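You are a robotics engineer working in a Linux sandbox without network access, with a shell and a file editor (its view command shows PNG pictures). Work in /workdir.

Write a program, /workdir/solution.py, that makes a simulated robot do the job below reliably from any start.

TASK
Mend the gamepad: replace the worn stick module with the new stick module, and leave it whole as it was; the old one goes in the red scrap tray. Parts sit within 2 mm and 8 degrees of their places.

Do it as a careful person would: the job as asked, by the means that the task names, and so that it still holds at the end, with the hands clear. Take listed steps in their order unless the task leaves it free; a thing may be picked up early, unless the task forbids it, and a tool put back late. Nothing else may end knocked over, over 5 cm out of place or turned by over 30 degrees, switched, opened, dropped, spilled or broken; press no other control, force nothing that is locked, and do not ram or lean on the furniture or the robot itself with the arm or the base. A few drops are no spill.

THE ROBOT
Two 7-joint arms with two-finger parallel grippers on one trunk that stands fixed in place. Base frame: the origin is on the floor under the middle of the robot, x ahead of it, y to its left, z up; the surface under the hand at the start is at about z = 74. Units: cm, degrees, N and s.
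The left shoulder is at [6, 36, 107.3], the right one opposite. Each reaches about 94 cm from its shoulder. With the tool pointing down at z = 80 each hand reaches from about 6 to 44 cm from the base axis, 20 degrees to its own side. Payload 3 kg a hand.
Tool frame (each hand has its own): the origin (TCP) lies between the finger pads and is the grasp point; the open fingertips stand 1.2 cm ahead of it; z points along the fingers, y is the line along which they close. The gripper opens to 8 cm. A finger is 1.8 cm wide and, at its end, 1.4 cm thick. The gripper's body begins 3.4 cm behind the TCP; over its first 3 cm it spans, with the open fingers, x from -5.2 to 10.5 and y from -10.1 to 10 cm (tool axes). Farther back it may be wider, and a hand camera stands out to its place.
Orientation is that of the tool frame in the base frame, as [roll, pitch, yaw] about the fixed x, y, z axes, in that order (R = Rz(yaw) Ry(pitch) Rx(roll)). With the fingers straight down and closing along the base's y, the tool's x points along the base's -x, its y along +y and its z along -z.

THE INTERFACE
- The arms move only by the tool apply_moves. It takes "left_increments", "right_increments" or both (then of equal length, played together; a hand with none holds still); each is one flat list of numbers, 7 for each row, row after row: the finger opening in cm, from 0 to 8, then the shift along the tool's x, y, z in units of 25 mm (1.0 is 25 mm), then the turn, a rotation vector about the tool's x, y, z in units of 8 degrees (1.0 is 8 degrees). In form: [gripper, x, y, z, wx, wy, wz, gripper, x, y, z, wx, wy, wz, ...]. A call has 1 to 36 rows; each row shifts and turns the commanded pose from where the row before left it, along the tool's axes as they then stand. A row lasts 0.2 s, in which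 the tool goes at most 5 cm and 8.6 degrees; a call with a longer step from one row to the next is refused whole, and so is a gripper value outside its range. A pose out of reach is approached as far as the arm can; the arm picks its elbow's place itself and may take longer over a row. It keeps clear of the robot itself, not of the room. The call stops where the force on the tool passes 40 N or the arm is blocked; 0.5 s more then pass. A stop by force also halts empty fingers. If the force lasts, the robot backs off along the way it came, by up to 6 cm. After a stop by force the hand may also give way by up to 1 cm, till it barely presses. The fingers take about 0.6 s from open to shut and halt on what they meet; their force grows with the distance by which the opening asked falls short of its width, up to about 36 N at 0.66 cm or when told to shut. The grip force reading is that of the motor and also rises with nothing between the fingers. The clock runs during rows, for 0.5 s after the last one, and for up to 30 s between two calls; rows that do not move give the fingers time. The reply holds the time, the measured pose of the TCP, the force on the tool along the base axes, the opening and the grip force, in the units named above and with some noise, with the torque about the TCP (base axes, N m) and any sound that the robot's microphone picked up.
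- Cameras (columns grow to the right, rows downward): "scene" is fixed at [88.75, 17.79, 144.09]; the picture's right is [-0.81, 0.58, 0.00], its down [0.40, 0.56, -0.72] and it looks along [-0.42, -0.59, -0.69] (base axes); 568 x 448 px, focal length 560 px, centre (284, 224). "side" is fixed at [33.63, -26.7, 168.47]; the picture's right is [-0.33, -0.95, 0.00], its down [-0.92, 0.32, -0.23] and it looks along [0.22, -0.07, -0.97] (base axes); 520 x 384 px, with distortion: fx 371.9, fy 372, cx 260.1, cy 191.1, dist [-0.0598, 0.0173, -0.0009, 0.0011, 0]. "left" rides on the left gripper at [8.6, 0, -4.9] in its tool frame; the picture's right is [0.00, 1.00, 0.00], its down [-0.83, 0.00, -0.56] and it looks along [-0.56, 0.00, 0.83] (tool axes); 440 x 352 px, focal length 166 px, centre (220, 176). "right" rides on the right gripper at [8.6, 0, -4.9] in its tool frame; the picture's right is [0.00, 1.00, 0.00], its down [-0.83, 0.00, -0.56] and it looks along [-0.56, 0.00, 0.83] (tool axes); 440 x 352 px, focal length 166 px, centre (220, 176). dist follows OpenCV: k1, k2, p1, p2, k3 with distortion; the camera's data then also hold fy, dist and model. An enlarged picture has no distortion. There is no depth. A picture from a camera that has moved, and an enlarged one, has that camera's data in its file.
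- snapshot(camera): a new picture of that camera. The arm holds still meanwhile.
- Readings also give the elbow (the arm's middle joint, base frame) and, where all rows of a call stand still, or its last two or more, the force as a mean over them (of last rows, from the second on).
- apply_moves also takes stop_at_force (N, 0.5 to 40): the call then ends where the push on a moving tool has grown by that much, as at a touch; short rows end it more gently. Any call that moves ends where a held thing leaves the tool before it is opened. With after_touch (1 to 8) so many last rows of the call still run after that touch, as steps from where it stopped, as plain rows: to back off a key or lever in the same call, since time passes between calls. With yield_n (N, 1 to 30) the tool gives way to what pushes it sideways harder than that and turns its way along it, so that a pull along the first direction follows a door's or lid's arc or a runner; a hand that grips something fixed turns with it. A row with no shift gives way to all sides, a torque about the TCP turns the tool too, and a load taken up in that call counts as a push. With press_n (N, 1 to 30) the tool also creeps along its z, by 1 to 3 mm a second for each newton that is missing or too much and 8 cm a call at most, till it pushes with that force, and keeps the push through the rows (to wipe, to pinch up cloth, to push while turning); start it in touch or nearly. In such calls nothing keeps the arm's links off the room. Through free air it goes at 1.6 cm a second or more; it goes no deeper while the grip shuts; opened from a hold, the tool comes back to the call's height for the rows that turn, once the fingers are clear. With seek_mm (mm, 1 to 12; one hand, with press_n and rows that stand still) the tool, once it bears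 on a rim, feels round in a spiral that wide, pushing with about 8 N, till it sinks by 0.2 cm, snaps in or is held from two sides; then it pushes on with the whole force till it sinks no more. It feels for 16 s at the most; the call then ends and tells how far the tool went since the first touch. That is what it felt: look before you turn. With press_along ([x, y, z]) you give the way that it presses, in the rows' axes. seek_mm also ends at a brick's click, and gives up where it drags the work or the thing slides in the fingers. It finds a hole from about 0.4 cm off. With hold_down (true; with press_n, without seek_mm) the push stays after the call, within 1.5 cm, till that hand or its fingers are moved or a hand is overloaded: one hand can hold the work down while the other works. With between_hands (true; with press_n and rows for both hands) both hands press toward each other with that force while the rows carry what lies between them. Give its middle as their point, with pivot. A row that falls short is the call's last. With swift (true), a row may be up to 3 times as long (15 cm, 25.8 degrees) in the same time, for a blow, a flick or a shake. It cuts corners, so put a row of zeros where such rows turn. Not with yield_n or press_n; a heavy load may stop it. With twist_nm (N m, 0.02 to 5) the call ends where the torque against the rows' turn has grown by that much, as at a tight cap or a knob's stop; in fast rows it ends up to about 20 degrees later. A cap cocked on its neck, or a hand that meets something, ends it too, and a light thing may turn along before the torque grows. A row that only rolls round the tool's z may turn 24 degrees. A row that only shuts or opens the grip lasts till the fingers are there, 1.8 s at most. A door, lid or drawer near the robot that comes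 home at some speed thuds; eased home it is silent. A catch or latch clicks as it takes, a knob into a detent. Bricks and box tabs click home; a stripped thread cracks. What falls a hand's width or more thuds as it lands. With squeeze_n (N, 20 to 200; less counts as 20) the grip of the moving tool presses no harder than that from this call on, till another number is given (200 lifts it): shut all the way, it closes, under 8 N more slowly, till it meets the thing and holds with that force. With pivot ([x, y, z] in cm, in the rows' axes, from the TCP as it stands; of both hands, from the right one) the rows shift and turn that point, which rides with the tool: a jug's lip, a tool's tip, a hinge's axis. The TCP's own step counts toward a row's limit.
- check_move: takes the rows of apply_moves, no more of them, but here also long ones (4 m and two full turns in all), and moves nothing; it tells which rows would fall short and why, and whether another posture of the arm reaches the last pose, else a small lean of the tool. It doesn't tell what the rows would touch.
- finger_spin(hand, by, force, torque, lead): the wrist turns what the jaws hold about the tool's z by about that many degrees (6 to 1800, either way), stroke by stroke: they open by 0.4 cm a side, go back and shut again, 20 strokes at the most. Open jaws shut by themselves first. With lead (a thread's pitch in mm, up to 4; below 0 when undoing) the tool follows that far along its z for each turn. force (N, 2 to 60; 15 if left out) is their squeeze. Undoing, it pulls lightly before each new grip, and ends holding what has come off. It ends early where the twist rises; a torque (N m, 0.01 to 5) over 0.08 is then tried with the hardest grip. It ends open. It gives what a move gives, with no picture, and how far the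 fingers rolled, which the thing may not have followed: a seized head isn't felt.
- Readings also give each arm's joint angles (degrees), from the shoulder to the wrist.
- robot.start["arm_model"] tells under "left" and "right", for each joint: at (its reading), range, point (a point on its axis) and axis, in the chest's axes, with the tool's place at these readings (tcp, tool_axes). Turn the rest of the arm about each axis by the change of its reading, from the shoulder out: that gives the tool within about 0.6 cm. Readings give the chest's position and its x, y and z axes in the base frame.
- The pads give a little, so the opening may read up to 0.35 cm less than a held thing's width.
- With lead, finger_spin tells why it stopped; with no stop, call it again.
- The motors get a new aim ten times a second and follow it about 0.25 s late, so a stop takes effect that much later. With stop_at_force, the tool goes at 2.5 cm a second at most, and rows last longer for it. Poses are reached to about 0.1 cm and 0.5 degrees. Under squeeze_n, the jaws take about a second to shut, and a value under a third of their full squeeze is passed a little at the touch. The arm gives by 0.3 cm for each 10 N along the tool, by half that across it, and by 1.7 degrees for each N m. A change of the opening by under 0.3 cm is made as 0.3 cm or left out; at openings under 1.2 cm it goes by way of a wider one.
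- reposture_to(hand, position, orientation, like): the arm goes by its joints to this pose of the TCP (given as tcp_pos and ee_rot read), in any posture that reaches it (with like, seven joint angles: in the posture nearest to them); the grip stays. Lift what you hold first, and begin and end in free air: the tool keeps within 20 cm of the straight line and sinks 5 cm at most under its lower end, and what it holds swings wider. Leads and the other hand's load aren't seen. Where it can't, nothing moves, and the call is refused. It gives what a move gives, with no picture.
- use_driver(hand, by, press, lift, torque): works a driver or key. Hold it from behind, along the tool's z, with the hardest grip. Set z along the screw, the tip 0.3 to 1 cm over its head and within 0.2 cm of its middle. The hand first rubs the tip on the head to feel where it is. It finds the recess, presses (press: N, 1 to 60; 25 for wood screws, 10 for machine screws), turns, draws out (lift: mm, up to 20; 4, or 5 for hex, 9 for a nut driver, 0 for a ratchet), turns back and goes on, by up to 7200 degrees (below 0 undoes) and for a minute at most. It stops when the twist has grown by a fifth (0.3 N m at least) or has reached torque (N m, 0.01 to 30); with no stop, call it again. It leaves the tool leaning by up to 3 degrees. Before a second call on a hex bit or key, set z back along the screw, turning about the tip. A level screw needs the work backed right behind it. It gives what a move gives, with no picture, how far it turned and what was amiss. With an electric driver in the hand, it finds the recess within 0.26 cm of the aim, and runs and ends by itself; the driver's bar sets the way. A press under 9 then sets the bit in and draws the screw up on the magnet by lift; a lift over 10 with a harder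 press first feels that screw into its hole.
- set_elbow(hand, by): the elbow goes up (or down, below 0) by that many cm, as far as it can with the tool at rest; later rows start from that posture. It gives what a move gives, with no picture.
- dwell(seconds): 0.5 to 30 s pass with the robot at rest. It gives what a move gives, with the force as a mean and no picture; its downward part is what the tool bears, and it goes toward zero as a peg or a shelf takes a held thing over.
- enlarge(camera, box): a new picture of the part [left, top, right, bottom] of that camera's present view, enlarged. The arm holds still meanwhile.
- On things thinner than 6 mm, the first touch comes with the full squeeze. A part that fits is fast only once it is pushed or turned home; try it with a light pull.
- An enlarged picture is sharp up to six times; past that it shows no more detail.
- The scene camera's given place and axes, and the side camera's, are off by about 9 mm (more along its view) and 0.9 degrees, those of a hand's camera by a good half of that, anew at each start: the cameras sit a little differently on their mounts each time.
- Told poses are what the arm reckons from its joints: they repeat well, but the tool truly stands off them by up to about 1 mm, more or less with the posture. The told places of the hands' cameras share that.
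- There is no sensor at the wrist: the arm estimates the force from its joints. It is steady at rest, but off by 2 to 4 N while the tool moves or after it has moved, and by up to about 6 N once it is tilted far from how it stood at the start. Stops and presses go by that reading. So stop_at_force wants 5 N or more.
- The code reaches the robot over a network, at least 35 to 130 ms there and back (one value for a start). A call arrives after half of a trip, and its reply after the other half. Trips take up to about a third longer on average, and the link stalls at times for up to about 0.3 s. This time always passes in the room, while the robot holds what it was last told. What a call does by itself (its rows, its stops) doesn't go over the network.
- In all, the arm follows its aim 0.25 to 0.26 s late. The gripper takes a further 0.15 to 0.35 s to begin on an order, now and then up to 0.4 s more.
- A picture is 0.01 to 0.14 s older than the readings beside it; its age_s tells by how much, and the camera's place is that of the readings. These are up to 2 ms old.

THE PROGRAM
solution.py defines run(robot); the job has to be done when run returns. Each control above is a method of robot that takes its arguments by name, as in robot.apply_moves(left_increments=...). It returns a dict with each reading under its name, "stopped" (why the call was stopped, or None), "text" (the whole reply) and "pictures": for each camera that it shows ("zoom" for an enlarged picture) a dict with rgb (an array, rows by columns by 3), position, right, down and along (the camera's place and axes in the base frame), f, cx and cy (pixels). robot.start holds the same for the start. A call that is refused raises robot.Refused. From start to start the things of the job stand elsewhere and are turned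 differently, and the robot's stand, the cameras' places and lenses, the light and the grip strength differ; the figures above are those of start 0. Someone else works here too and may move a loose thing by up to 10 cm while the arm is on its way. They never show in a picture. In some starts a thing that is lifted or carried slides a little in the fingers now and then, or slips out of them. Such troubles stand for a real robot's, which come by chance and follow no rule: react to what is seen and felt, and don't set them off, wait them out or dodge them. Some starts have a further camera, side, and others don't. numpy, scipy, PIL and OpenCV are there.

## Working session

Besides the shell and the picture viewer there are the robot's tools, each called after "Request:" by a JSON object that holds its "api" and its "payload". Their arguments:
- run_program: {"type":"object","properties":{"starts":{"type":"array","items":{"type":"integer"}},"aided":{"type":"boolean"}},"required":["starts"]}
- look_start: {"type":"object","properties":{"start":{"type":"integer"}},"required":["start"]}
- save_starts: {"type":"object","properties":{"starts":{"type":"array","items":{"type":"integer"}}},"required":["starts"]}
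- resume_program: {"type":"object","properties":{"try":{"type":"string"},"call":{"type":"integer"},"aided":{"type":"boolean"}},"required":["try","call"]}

Start 0 reads:
clock: 0.0
left_tcp_pos: [48.25, -5.27, 101.74]
left_ee_rot: [180.0, 0.0, -179.9]
left_force: [0.0, 0.0, 0.0]
left_ft_torque: [0.0, 0.0, 0.0]
left_width: 8.0
left_finger_force: 0.1
left_joint angles: [39.7, 10.3, 4.9, 113.5, -1.0, 56.2, 45.1]
left_elbow: [16.1, 26.72, 136.9]
right_tcp_pos: [36.75, -42.26, 105.98]
right_ee_rot: [180.0, 0.0, 180.0]
right_force: [0.0, 0.0, 0.0]
right_ft_torque: [0.0, 0.0, 0.0]
right_width: 8.0
right_finger_force: 0.0
right_joint angles: [-14.1, -43.2, 2.4, 159.0, 1.8, 64.2, -13.1]
right_elbow: [-9.09, -31.91, 136.01]
chest position: [-0.01, 0.0, 107.31]
chest axes: [[1.0, 0.0004, 0.0], [-0.0004, 1.0, 0.0], [0.0, 0.0, 1.0]]
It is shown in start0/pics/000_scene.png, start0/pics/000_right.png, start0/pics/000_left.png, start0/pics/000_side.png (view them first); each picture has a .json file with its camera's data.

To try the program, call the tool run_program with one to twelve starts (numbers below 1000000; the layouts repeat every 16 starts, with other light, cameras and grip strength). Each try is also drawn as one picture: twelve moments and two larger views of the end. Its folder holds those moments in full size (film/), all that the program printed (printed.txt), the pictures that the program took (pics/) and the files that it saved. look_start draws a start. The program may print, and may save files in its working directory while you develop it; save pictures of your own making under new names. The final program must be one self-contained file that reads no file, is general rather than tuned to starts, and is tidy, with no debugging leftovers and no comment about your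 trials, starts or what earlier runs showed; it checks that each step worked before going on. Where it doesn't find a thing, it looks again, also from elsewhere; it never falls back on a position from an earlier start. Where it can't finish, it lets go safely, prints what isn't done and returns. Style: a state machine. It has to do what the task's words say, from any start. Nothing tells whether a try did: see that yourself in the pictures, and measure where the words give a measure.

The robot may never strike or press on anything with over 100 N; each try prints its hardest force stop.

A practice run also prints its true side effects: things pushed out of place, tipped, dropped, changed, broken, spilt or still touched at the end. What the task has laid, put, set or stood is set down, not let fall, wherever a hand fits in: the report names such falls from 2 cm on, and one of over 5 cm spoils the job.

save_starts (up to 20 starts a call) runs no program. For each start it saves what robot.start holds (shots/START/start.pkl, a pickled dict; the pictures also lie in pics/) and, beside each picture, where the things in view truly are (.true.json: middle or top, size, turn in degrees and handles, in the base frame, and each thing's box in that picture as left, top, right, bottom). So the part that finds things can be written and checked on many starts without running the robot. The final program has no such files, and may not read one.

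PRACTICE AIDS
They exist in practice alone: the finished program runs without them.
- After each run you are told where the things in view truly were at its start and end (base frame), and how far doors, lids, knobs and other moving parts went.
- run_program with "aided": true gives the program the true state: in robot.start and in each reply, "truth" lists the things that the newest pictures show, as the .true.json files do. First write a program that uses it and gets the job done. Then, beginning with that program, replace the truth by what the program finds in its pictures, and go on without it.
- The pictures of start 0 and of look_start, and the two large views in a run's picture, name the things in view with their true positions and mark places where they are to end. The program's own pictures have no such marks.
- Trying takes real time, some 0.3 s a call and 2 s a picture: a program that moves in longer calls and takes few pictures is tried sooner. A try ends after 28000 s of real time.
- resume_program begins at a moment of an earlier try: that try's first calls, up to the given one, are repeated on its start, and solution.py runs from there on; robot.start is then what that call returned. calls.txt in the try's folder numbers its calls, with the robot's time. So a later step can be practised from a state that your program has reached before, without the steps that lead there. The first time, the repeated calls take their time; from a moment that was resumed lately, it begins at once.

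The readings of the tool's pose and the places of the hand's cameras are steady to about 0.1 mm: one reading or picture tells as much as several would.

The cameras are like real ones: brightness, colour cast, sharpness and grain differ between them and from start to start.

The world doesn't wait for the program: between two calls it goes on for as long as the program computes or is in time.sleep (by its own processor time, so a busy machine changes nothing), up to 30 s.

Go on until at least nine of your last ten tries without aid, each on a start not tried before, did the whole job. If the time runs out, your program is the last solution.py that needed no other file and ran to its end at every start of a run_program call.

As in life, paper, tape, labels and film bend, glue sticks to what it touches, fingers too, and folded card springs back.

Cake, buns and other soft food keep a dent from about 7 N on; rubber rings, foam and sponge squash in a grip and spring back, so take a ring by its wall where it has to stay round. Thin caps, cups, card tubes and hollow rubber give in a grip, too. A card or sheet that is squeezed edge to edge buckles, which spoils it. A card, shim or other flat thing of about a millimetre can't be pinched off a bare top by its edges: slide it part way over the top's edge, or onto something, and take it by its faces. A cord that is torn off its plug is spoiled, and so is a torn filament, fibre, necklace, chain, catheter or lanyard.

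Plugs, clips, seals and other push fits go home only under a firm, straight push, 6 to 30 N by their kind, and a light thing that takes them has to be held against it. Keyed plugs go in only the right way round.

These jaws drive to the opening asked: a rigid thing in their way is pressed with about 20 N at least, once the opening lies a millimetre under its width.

```bash
cd /workdir; ls -laR . | head -100; nproc; free -g; python3 -V
```

```text
.:
total 16
drwxr-xr-x  4 agent agent 4096 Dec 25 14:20 .
drwxr-xr-x 22 root  root  4096 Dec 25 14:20 ..
drwxr-xr-x  2 agent agent 4096 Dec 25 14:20 pics
drwxr-xr-x  3 agent agent 4096 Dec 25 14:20 start0

./pics:
total 8
drwxr-xr-x 2 agent agent 4096 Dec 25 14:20 .
drwxr-xr-x 4 agent agent 4096 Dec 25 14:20 ..

./start0:
total 12
drwxr-xr-x 3 agent agent 4096 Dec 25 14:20 .
drwxr-xr-x 4 agent agent 4096 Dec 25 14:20 ..
drwxr-xr-x 2 agent agent 4096 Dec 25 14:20 pics

./start0/pics:
total 1220
drwxr-xr-x 2 agent agent   4096 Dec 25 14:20 .
drwxr-xr-x 3 agent agent   4096 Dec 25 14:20 ..
-rw-r--r-- 1 agent agent    190 Jan  1  1970 000_left.json
-rw-r--r-- 1 agent agent 245530 Jan  1  1970 000_left.png
-rw-r--r-- 1 agent agent    191 Jan  1  1970 000_right.json
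-rw-r--r-- 1 agent agent 235044 Jan  1  1970 000_right.png
-rw-r--r-- 1 agent agent    196 Jan  1  1970 000_scene.json
-rw-r--r-- 1 agent agent 409617 Jan  1  1970 000_scene.png
-rw-r--r-- 1 agent agent    276 Jan  1  1970 000_side.json
-rw-r--r-- 1 agent agent 323843 Jan  1  1970 000_side.png
2
               total        used        free      shared  buff/cache   available
Mem:               3           0           3           0           0           3
Swap:              0           0           0
Python 3.13.15
```

View /workdir/start0/pics/000_scene.png

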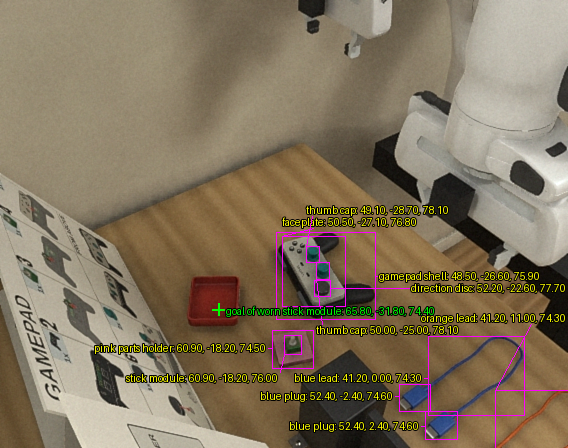

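View /workdir/start0/pics/000_right.png

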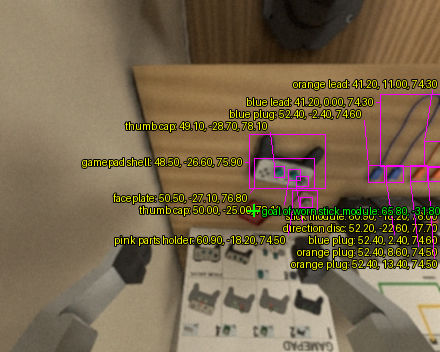

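View /workdir/start0/pics/000_left.png

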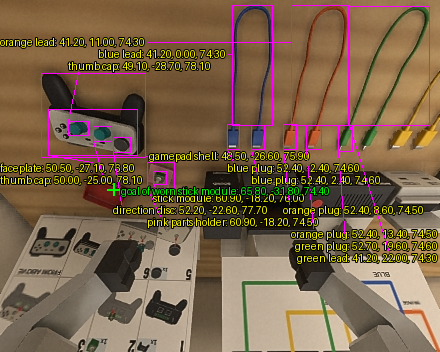

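View /workdir/start0/pics/000_side.png

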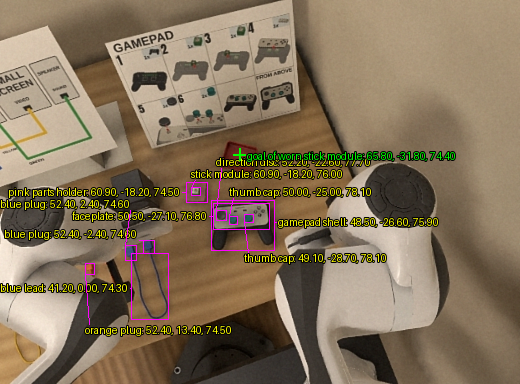

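Request:
{"api": "save_starts", "payload": {"starts": [0,1,2,3,4,5,6,7,8,9,10,11,12,13,14,15]}}

```text
shots/0: start.pkl, pics/000_scene.true.json, pics/000_right.true.json, pics/000_left.true.json, pics/000_side.true.json
shots/1: start.pkl, pics/000_scene.true.json, pics/000_right.true.json, pics/000_left.true.json, pics/000_side.true.json
shots/2: start.pkl, pics/000_scene.true.json, pics/000_right.true.json, pics/000_left.true.json, pics/000_side.true.json
shots/3: start.pkl, pics/000_scene.true.json, pics/000_right.true.json, pics/000_left.true.json, pics/000_side.true.json
shots/4: start.pkl, pics/000_scene.true.json, pics/000_right.true.json, pics/000_left.true.json, pics/000_side.true.json
shots/5: start.pkl, pics/000_scene.true.json, pics/000_right.true.json, pics/000_left.true.json, pics/000_side.true.json
shots/6: start.pkl, pics/000_scene.true.json, pics/000_right.true.json, pics/000_left.true.json, pics/000_side.true.json
shots/7: start.pkl, pics/000_scene.true.json, pics/000_right.true.json, pics/000_left.true.json, pics/000_side.true.json
shots/8: start.pkl, pics/000_scene.true.json, pics/000_right.true.json, pics/000_left.true.json, pics/000_side.true.json
shots/9: start.pkl, pics/000_scene.true.json, pics/000_right.true.json, pics/000_left.true.json, pics/000_side.true.json
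shots/10: start.pkl, pics/000_scene.true.json, pics/000_right.true.json, pics/000_left.true.json, pics/000_side.true.json
shots/11: start.pkl, pics/000_scene.true.json, pics/000_right.true.json, pics/000_left.true.json, pics/000_side.true.json
shots/12: start.pkl, pics/000_scene.true.json, pics/000_right.true.json, pics/000_left.true.json, pics/000_side.true.json
shots/13: start.pkl, pics/000_scene.true.json, pics/000_right.true.json, pics/000_left.true.json, pics/000_side.true.json
shots/14: start.pkl, pics/000_scene.true.json, pics/000_right.true.json, pics/000_left.true.json, pics/000_side.true.json
shots/15: start.pkl, pics/000_scene.true.json, pics/000_right.true.json, pics/000_left.true.json, pics/000_side.true.json
```

```bash
cd /workdir; cat start0/pics/*.json; ls -R shots | head -50; pip list 2>/dev/null
```

```text
{"position": [39.6, -5.31, 106.51], "right": [-0.0024, 1.0, 0.0002], "down": [0.827, 0.0018, 0.5622], "along": [0.5622, 0.0015, -0.827], "f": 166.3, "cx": 220.0, "cy": 176.0, "age_s": 0.048}{"position": [28.17, -42.3, 110.79], "right": [-0.0016, 1.0, 0.0004], "down": [0.8272, 0.0011, 0.562], "along": [0.562, 0.0013, -0.8272], "f": 166.3, "cx": 220.0, "cy": 176.0, "age_s": 0.029}{"position": [88.75, 17.79, 144.09], "right": [-0.8121, 0.5836, 0.0], "down": [0.4032, 0.5611, -0.7229], "along": [-0.4219, -0.5871, -0.6909], "f": 560.0, "cx": 284.0, "cy": 224.0, "age_s": 0.029}{"position": [33.63, -26.7, 168.47], "right": [-0.3251, -0.9457, 0.0], "down": [-0.9208, 0.3166, -0.2279], "along": [0.2155, -0.0741, -0.9737], "f": 371.9, "cx": 260.1, "cy": 191.1, "fy": 372.0, "dist": [-0.0598, 0.0173, -0.0009, 0.0011, 0], "model": "radial", "age_s": 0.027}shots:
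0
1
10
11
12
13
14
15
2
3
4
5
6
7
8
9

shots/0:
pics
start.pkl

shots/0/pics:
000_left.json
000_left.png
000_left.true.json
000_right.json
000_right.png
000_right.true.json
000_scene.json
000_scene.png
000_scene.true.json
000_side.json
000_side.png
000_side.true.json

shots/1:
pics
start.pkl

shots/1/pics:
000_left.json
000_left.png
000_left.true.json
000_right.json
000_right.png
000_right.true.json
000_scene.json
000_scene.png
000_scene.true.json
```

```bash
cd /workdir; cat shots/0/pics/000_scene.true.json; echo; cat shots/0/pics/000_left.true.json | head -c 3000; python3 -c "
import pickle
d=pickle.load(open('shots/0/start.pkl','rb'))
for k,v in d.items():
    if k=='pictures':
        for c,p in v.items(): print(c,{a:(b if a!='rgb' else b.shape) for a,b in p.items()})
    else: print(k,repr(v))
import numpy,scipy,cv2,PIL
print(numpy.__version__,scipy.__version__,cv2.__version__,PIL.__version__)
"
```

```text
{"time_s": 0.0, "things": [{"name": "gamepad shell", "centre": [48.5, -26.6, 75.9], "size": [15.7, 11.8, 3.8], "yaw": -104.0, "tilt": 0, "foot_top_z": [74.0, 77.8], "box": [276, 232, 375, 319]}, {"name": "stick module", "centre": [60.9, -18.2, 76.0], "size": [2.0, 2.0, 2.8], "yaw": -112.0, "tilt": 0, "foot_top_z": [74.6, 77.4], "box": [284, 335, 301, 354]}, {"name": "faceplate", "centre": [50.5, -27.1, 76.8], "size": [13.6, 5.4, 1.3], "yaw": -104.0, "tilt": 0, "foot_top_z": [76.2, 77.5], "box": [282, 236, 345, 306]}, {"name": "thumb cap", "centre": [50.0, -25.0, 78.1], "size": [2.1, 2.1, 1.7], "yaw": -104.0, "tilt": 0, "foot_top_z": [77.2, 78.9], "box": [316, 262, 329, 279]}, {"name": "thumb cap", "centre": [49.1, -28.7, 78.1], "size": [2.1, 2.1, 1.7], "yaw": -104.0, "tilt": 0, "foot_top_z": [77.2, 78.9], "box": [306, 246, 319, 262]}, {"name": "direction disc",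 "centre": [52.2, -22.6, 77.7], "size": [2.4, 2.4, 0.9], "yaw": -104.0, "tilt": 0, "foot_top_z": [77.2, 78.1], "box": [314, 280, 330, 296]}, {"name": "red scrap tray", "top": [65.8, -31.8, 74.4], "size": [7.6, 6.6], "yaw": 56.0}, {"name": "blue plug", "centre": [52.4, -2.4, 74.6], "size": [2.1, 1.2, 3.9], "yaw": -90.0, "tilt": 90, "foot_top_z": [74.0, 75.2], "box": [399, 384, 430, 411]}, {"name": "blue plug", "centre": [52.4, 2.4, 74.6], "size": [2.1, 1.2, 3.9], "yaw": -90.0, "tilt": 90, "foot_top_z": [74.0, 75.2], "box": [425, 411, 457, 439]}, {"name": "blue lead", "centre": [41.2, 0.0, 74.3], "corners": [[34.2, 1.6, 74.2], [34.4, -2.0, 74.2], [49.7, -2.4, 74.6], [49.7, 2.4, 74.6]], "top_z": 74.6, "box": [428, 336, 524, 415]}, {"name": "orange plug", "centre": [52.4, 8.6, 74.5], "size": [1.7, 1.1, 3.9], "yaw": -90.0, "tilt": 90, "foot_top_z": [74.0, 75.1]}, {"name": "orange lead", "centre": [41.2, 11.0, 74.3], "corners": [[34.4, 12.4, 74.2], [34.3, 8.9, 74.2], [49.7, 8.6, 74.5], [49.7, 13.4, 74.5]], "top_z": 74.6, "box": [495, 390, 568, 448]}, {"name": "pink parts holder", "centre": [60.9, -18.2, 74.5], "size": [5.0, 5.0, 1.0], "yaw": -112.0, "tilt": 0, "foot_top_z": [74.0, 75.0], "box": [272, 330, 313, 368]}, {"name": "orange plug", "centre": [52.4, 13.4, 74.5], "size": [1.7, 1.1, 3.9], "yaw": -90.0, "tilt": 90, "foot_top_z": [74.0, 75.1]}, {"name": "green plug", "centre": [52.7, 19.6, 74.6], "size": [1.2, 1.2, 4.4], "yaw": -90.0, "tilt": 90, "foot_top_z": [74.0, 75.2]}, {"name": "green lead", "centre": [41.2, 22.0, 74.3], "corners": [[34.4, 24.0, 74.2], [34.3, 20.5, 74.2], [49.7, 19.6, 74.6], [49.7, 24.4, 74.6]], "top_z": 74.6}]}
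{"time_s": 0.0, "things": [{"name": "gamepad shell", "centre": [48.5, -26.6, 75.9], "size": [15.7, 11.8, 3.8], "yaw": -104.0, "tilt": 0, "foot_top_z": [74.0, 77.8], "box": [41, 73, 145, 157]}, {"name": "stick module", "centre": [60.9, -18.2, 76.0], "size": [2.0, 2.0, 2.8], "yaw": -112.0, "tilt": 0, "foot_top_z": [74.6, 77.4], "box": [153, 171, 166, 184]}, {"name": "faceplate", "centre": [50.5, -27.1, 76.8], "size": [13.6, 5.4, 1.3], "yaw": -104.0, "tilt": 0, "foot_top_z": [76.2, 77.5], "box": [48, 109, 137, 155]}, {"name": "thumb cap", "centre": [50.0, -25.0, 78.1], "size": [2.1, 2.1, 1.7], "yaw": -104.0, "tilt": 0, "foot_top_z": [77.2, 78.9], "box": [93, 126, 111, 141]}, {"name": "thumb cap", "centre": [49.1, -28.7, 78.1], "size": [2.1, 2.1, 1.7], "yaw": -104.0, "tilt": 0, "foot_top_z": [77.2, 78.9], "box": [68, 121, 88, 135]}, {"name": "direction disc", "centre": [52.2, -22.6, 77.7], "size": [2.4, 2.4, 0.9], "yaw": -104.0, "tilt": 0, "foot_top_z": [77.2, 78.1], "box": [113, 137, 130, 152]}, {"name": "red scrap tray", "top": [65.8, -31.8, 74.4], "size": [7.6, 6.6], "yaw": 56.0}, {"name": "blue plug", "centre": [52.4, -2.4, 74.6], "size": [2.1, 1.2, 3.9], "yaw": -90.0, "tilt": 90, "foot_top_z": [74.0, 75.2], "box": [227, 124, 239, 149]}, {"name": "blue plug", "centre": [52.4, 2.4, 74.6], "size": [2.1, 1.2, 3.9], "yaw": -90.0, "tilt": 90, "foot_top_z": [74.0, 75.2], "box": [251, 125, 264, 149]}, {"name": "blue lead", "centre": [41.2, 0.0, 74.3], "corners": [[34.2, 1.6, 74.2], [34.4, -2.0, 74.2], [49.7, -2.4, 74.6], [49.7, 2.4, 74.6]], "top_z": 74.6, "box": [232, 5, 272, 125]}, {"name": "orange plug", "centre": [52.4, 8.6, 74.5], "size": [1.7, 1.1, 3.9], "yaw": -90.0, "tilt": 90, "foot_top_z": [74.0, 75.1], "box": [283, 124, 296, 149]}, {"name": "orange lead", "centre": [41.2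, 11.0, 74.3], "corners": [[34.4, 12.4, 74.2], [34.3, 8.9, 74.2], [49.7, 8.6, 74.5], [49.7, 13.4, 74.5]], "top_z": 74.6, "box": [291, 5, 348, 125]}, {"name": "pink parts holder", "centre": [60.9, -18.2, 74.5], "size": [5.0, 5.0, 1.0], "yaw": -112.0, "tilt": 0, "foot_top_z": [74.0, 75.0], "box": [147, 162, 174, 188]}, {"name": "orange plug", "centre": [52.4, 13.4, 74.5], "size": [1.7, 1.1, 3.9], "yaw": -90.0, "tilt": 90, "foot_top_z": [74.0, 75.1], "box": [306, 125, 321, 149]}, {"name": "green plug", "centre": [52.7, 19.6, 74.6], "size": [1.2, 1.2, 4.4], "yaw": -90.0, "tilt": 90, "foot_top_z": [74.0, 75.2], "box": [338, 125, 352, 151]}, {"name": "green lead", "centre": [41.2, 22.0, 74.3], "corners": [[34.4, 24.0, 74.2], [34.3, 20.5, 74.2], [49.7, 19.6, 74.6], [49.7, 24.4, 74.6]], "top_z": 74.6, "box": [349, 6, 429, 125]}]}stopped None
text 'clock: 0.0\nleft_tcp_pos: [48.25, -5.27, 101.74]\nleft_ee_rot: [180.0, 0.0, -179.9]\nleft_force: [0.0, 0.0, 0.0]\nleft_ft_torque: [0.0, 0.0, 0.0]\nleft_width: 8.0\nleft_finger_force: 0.1\nleft_joint angles: [39.7, 10.3, 4.9, 113.5, -1.0, 56.2, 45.1]\nleft_elbow: [16.1, 26.72, 136.9]\nright_tcp_pos: [36.75, -42.26, 105.98]\nright_ee_rot: [180.0, 0.0, 180.0]\nright_force: [0.0, 0.0, 0.0]\nright_ft_torque: [0.0, 0.0, 0.0]\nright_width: 8.0\nright_finger_force: 0.0\nright_joint angles: [-14.1, -43.2, 2.4, 159.0, 1.8, 64.2, -13.1]\nright_elbow: [-9.09, -31.91, 136.01]\nchest position: [-0.01, 0.0, 107.31]\nchest axes: [[1.0, 0.0004, 0.0], [-0.0004, 1.0, 0.0], [0.0, 0.0, 1.0]]'
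clock 0.0
left_tcp_pos [48.25, -5.27, 101.74]
left_ee_rot [180.0, 0.0, -179.9]
left_force [0.0, 0.0, 0.0]
left_ft_torque [0.0, 0.0, 0.0]
left_width 8.0
left_finger_force 0.1
left_joint angles [39.7, 10.3, 4.9, 113.5, -1.0, 56.2, 45.1]
left_elbow [16.1, 26.72, 136.9]
right_tcp_pos [36.75, -42.26, 105.98]
right_ee_rot [180.0, 0.0, 180.0]
right_force [0.0, 0.0, 0.0]
right_ft_torque [0.0, 0.0, 0.0]
right_width 8.0
right_finger_force 0.0
right_joint angles [-14.1, -43.2, 2.4, 159.0, 1.8, 64.2, -13.1]
right_elbow [-9.09, -31.91, 136.01]
chest position [-0.01, 0.0, 107.31]
chest axes [[1.0, 0.0004, 0.0], [-0.0004, 1.0, 0.0], [0.0, 0.0, 1.0]]
scene {'position': array([ 88.75,  17.79, 144.09]), 'right': array([-0.8121,  0.5836,  0.    ]), 'down': array([ 0.4032,  0.5611, -0.7229]), 'along': array([-0.4219, -0.5871, -0.6909]), 'f': 560.0, 'cx': 284.0, 'cy': 224.0, 'age_s': 0.029, 'rgb': (448, 568, 3)}
right {'position': array([ 28.17, -42.3 , 110.79]), 'right': array([-1.6e-03,  1.0e+00,  4.0e-04]), 'down': array([0.8272, 0.0011, 0.562 ]), 'along': array([ 0.562 ,  0.0013, -0.8272]), 'f': 166.3, 'cx': 220.0, 'cy': 176.0, 'age_s': 0.029, 'rgb': (352, 440, 3)}
left {'position': array([ 39.6 ,  -5.31, 106.51]), 'right': array([-2.4e-03,  1.0e+00,  2.0e-04]), 'down': array([0.827 , 0.0018, 0.5622]), 'along': array([ 0.5622,  0.0015, -0.827 ]), 'f': 166.3, 'cx': 220.0, 'cy': 176.0, 'age_s': 0.048, 'rgb': (352, 440, 3)}
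side {'position': array([ 33.63, -26.7 , 168.47]), 'right': array([-0.3251, -0.9457,  0.    ]), 'down': array([-0.9208,  0.3166, -0.2279]), 'along': array([ 0.2155, -0.0741, -0.9737]), 'f': 371.9, 'cx': 260.1, 'cy': 191.1, 'fy': 372.0, 'dist': array([-0.0598,  0.0173, -0.0009,  0.0011,  0.    ]), 'model': 'radial', 'age_s': 0.027, 'rgb': (384, 520, 3)}
arm_model {'left': {'at': [39.67, 10.3, 4.87, 113.49, -1.03, 56.23, 45.1], 'range': [[-164.0, 164.0], [-99.0, 99.0], [-164.0, 164.0], [6.0, 174.0], [-164.0, 164.0], [-33.0, 179.0], [-209.0, 119.0]], 'point': [[6.0, 36.0, 0.0], [6.0, 36.0, 0.0], [10.35, 32.39, 31.09], [16.13, 26.69, 29.62], [42.03, 0.96, 15.14], [42.03, 0.96, 15.14], [48.25, -5.27, 4.44]], 'axis': [[0.0, 0.0, -1.0], [0.6384, 0.7697, 0.0], [-0.1377, 0.1142, -0.9839], [0.7004, 0.7136, -0.0152], [-0.5874, 0.5884, 0.5557], [0.7076, 0.7066, -0.0002], [0.0, 0.0003, 1.0]], 'slides': [False, False, False, False, False, False, False], 'tcp': [48.25, -5.28, -5.56], 'tool_axes': [[-1.0, -0.001, 0.0], [-0.001, 1.0, -0.0003], [0.0, -0.0003, -1.0]]}, 'right': {'at': [-14.08, -43.21, 2.4, 158.97, 1.83, 64.23, -13.14], 'range': [[-164.0, 164.0], [-99.0, 99.0], [-164.0, 164.0], [6.0, 174.0], [-164.0, 164.0], [-33.0, 179.0], [-209.0, 119.0]], 'point': [[6.0, -36.0, 0.0], [6.0, -36.0, 0.0], [-14.98, -30.74, 23.03], [-9.07, -31.86, 28.68], [28.16, -40.28, 19.4], [28.16, -40.28, 19.4], [36.72, -42.27, 8.7]], 'axis': [[0.0, 0.0, 1.0], [0.2433, 0.9699, 0.0], [-0.664, 0.1666, 0.7289], [0.2136, 0.9765, -0.0286], [0.877, -0.2045, -0.4348], [0.2272, 0.9739, 0.0001], [-0.0001, 0.0001, -1.0]], 'slides': [False, False, False, False, False, False, False], 'tcp': [36.72, -42.27, -1.3], 'tool_axes': [[-1.0, -0.0002, 0.0001], [-0.0002, 1.0, 0.0001], [-0.0001, 0.0001, -1.0]]}}
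2.3.5 1.16.1 4.12.0 12.3.0
```

```bash
cd /workdir; python3 -c "
from PIL import Image
import os
for cam,(w,h) in (('scene',(568,448)),):
  for part in range(2):
    M=Image.new('RGB',(568*3,448*3))
    for i in range(8):
        im=Image.open(f'shots/{part*8+i}/pics/000_{cam}.png')
        print(im.size, os.listdir(f'shots/{part*8+i}/pics'))
        M.paste(im,((i%3)*568,(i//3)*448))
    M.save(f'/tmp/m_{cam}{part}.png')
"
```

```text
(568, 448) ['000_scene.png', '000_left.json', '000_left.png', '000_side.true.json', '000_scene.json', '000_scene.true.json', '000_right.true.json', '000_right.png', '000_left.true.json', '000_side.json', '000_right.json', '000_side.png']
(568, 448) ['000_scene.png', '000_left.json', '000_left.png', '000_side.true.json', '000_scene.json', '000_scene.true.json', '000_right.true.json', '000_right.png', '000_left.true.json', '000_side.json', '000_right.json', '000_side.png']
(568, 448) ['000_scene.png', '000_left.json', '000_left.png', '000_side.true.json', '000_scene.json', '000_scene.true.json', '000_right.true.json', '000_right.png', '000_left.true.json', '000_side.json', '000_right.json', '000_side.png']
(568, 448) ['000_scene.png', '000_left.json', '000_left.png', '000_side.true.json', '000_scene.json', '000_scene.true.json', '000_right.true.json', '000_right.png', '000_left.true.json', '000_side.json', '000_right.json', '000_side.png']
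(568, 448) ['000_scene.png', '000_left.json', '000_left.png', '000_side.true.json', '000_scene.json', '000_scene.true.json', '000_right.true.json', '000_right.png', '000_left.true.json', '000_side.json', '000_right.json', '000_side.png']
(568, 448) ['000_scene.png', '000_left.json', '000_left.png', '000_side.true.json', '000_scene.json', '000_scene.true.json', '000_right.true.json', '000_right.png', '000_left.true.json', '000_side.json', '000_right.json', '000_side.png']
(568, 448) ['000_scene.png', '000_left.json', '000_left.png', '000_side.true.json', '000_scene.json', '000_scene.true.json', '000_right.true.json', '000_right.png', '000_left.true.json', '000_side.json', '000_right.json', '000_side.png']
(568, 448) ['000_scene.png', '000_left.json', '000_left.png', '000_side.true.json', '000_scene.json', '000_scene.true.json', '000_right.true.json', '000_right.png', '000_left.true.json', '000_side.json', '000_right.json', '000_side.png']
(568, 448) ['000_scene.png', '000_left.json', '000_left.png', '000_side.true.json', '000_scene.json', '000_scene.true.json', '000_right.true.json', '000_right.png', '000_left.true.json', '000_side.json', '000_right.json', '000_side.png']
(568, 448) ['000_scene.png', '000_left.json', '000_left.png', '000_side.true.json', '000_scene.json', '000_scene.true.json', '000_right.true.json', '000_right.png', '000_left.true.json', '000_side.json', '000_right.json', '000_side.png']
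(568, 448) ['000_scene.png', '000_left.json', '000_left.png', '000_side.true.json', '000_scene.json', '000_scene.true.json', '000_right.true.json', '000_right.png', '000_left.true.json', '000_side.json', '000_right.json', '000_side.png']
(568, 448) ['000_scene.png', '000_left.json', '000_left.png', '000_side.true.json', '000_scene.json', '000_scene.true.json', '000_right.true.json', '000_right.png', '000_left.true.json', '000_side.json', '000_right.json', '000_side.png']
(568, 448) ['000_scene.png', '000_left.json', '000_left.png', '000_side.true.json', '000_scene.json', '000_scene.true.json', '000_right.true.json', '000_right.png', '000_left.true.json', '000_side.json', '000_right.json', '000_side.png']
(568, 448) ['000_scene.png', '000_left.json', '000_left.png', '000_side.true.json', '000_scene.json', '000_scene.true.json', '000_right.true.json', '000_right.png', '000_left.true.json', '000_side.json', '000_right.json', '000_side.png']
(568, 448) ['000_scene.png', '000_left.json', '000_left.png', '000_side.true.json', '000_scene.json', '000_scene.true.json', '000_right.true.json', '000_right.png', '000_left.true.json', '000_side.json', '000_right.json', '000_side.png']
(568, 448) ['000_scene.png', '000_left.json', '000_left.png', '000_side.true.json', '000_scene.json', '000_scene.true.json', '000_right.true.json', '000_right.png', '000_left.true.json', '000_side.json', '000_right.json', '000_side.png']
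```

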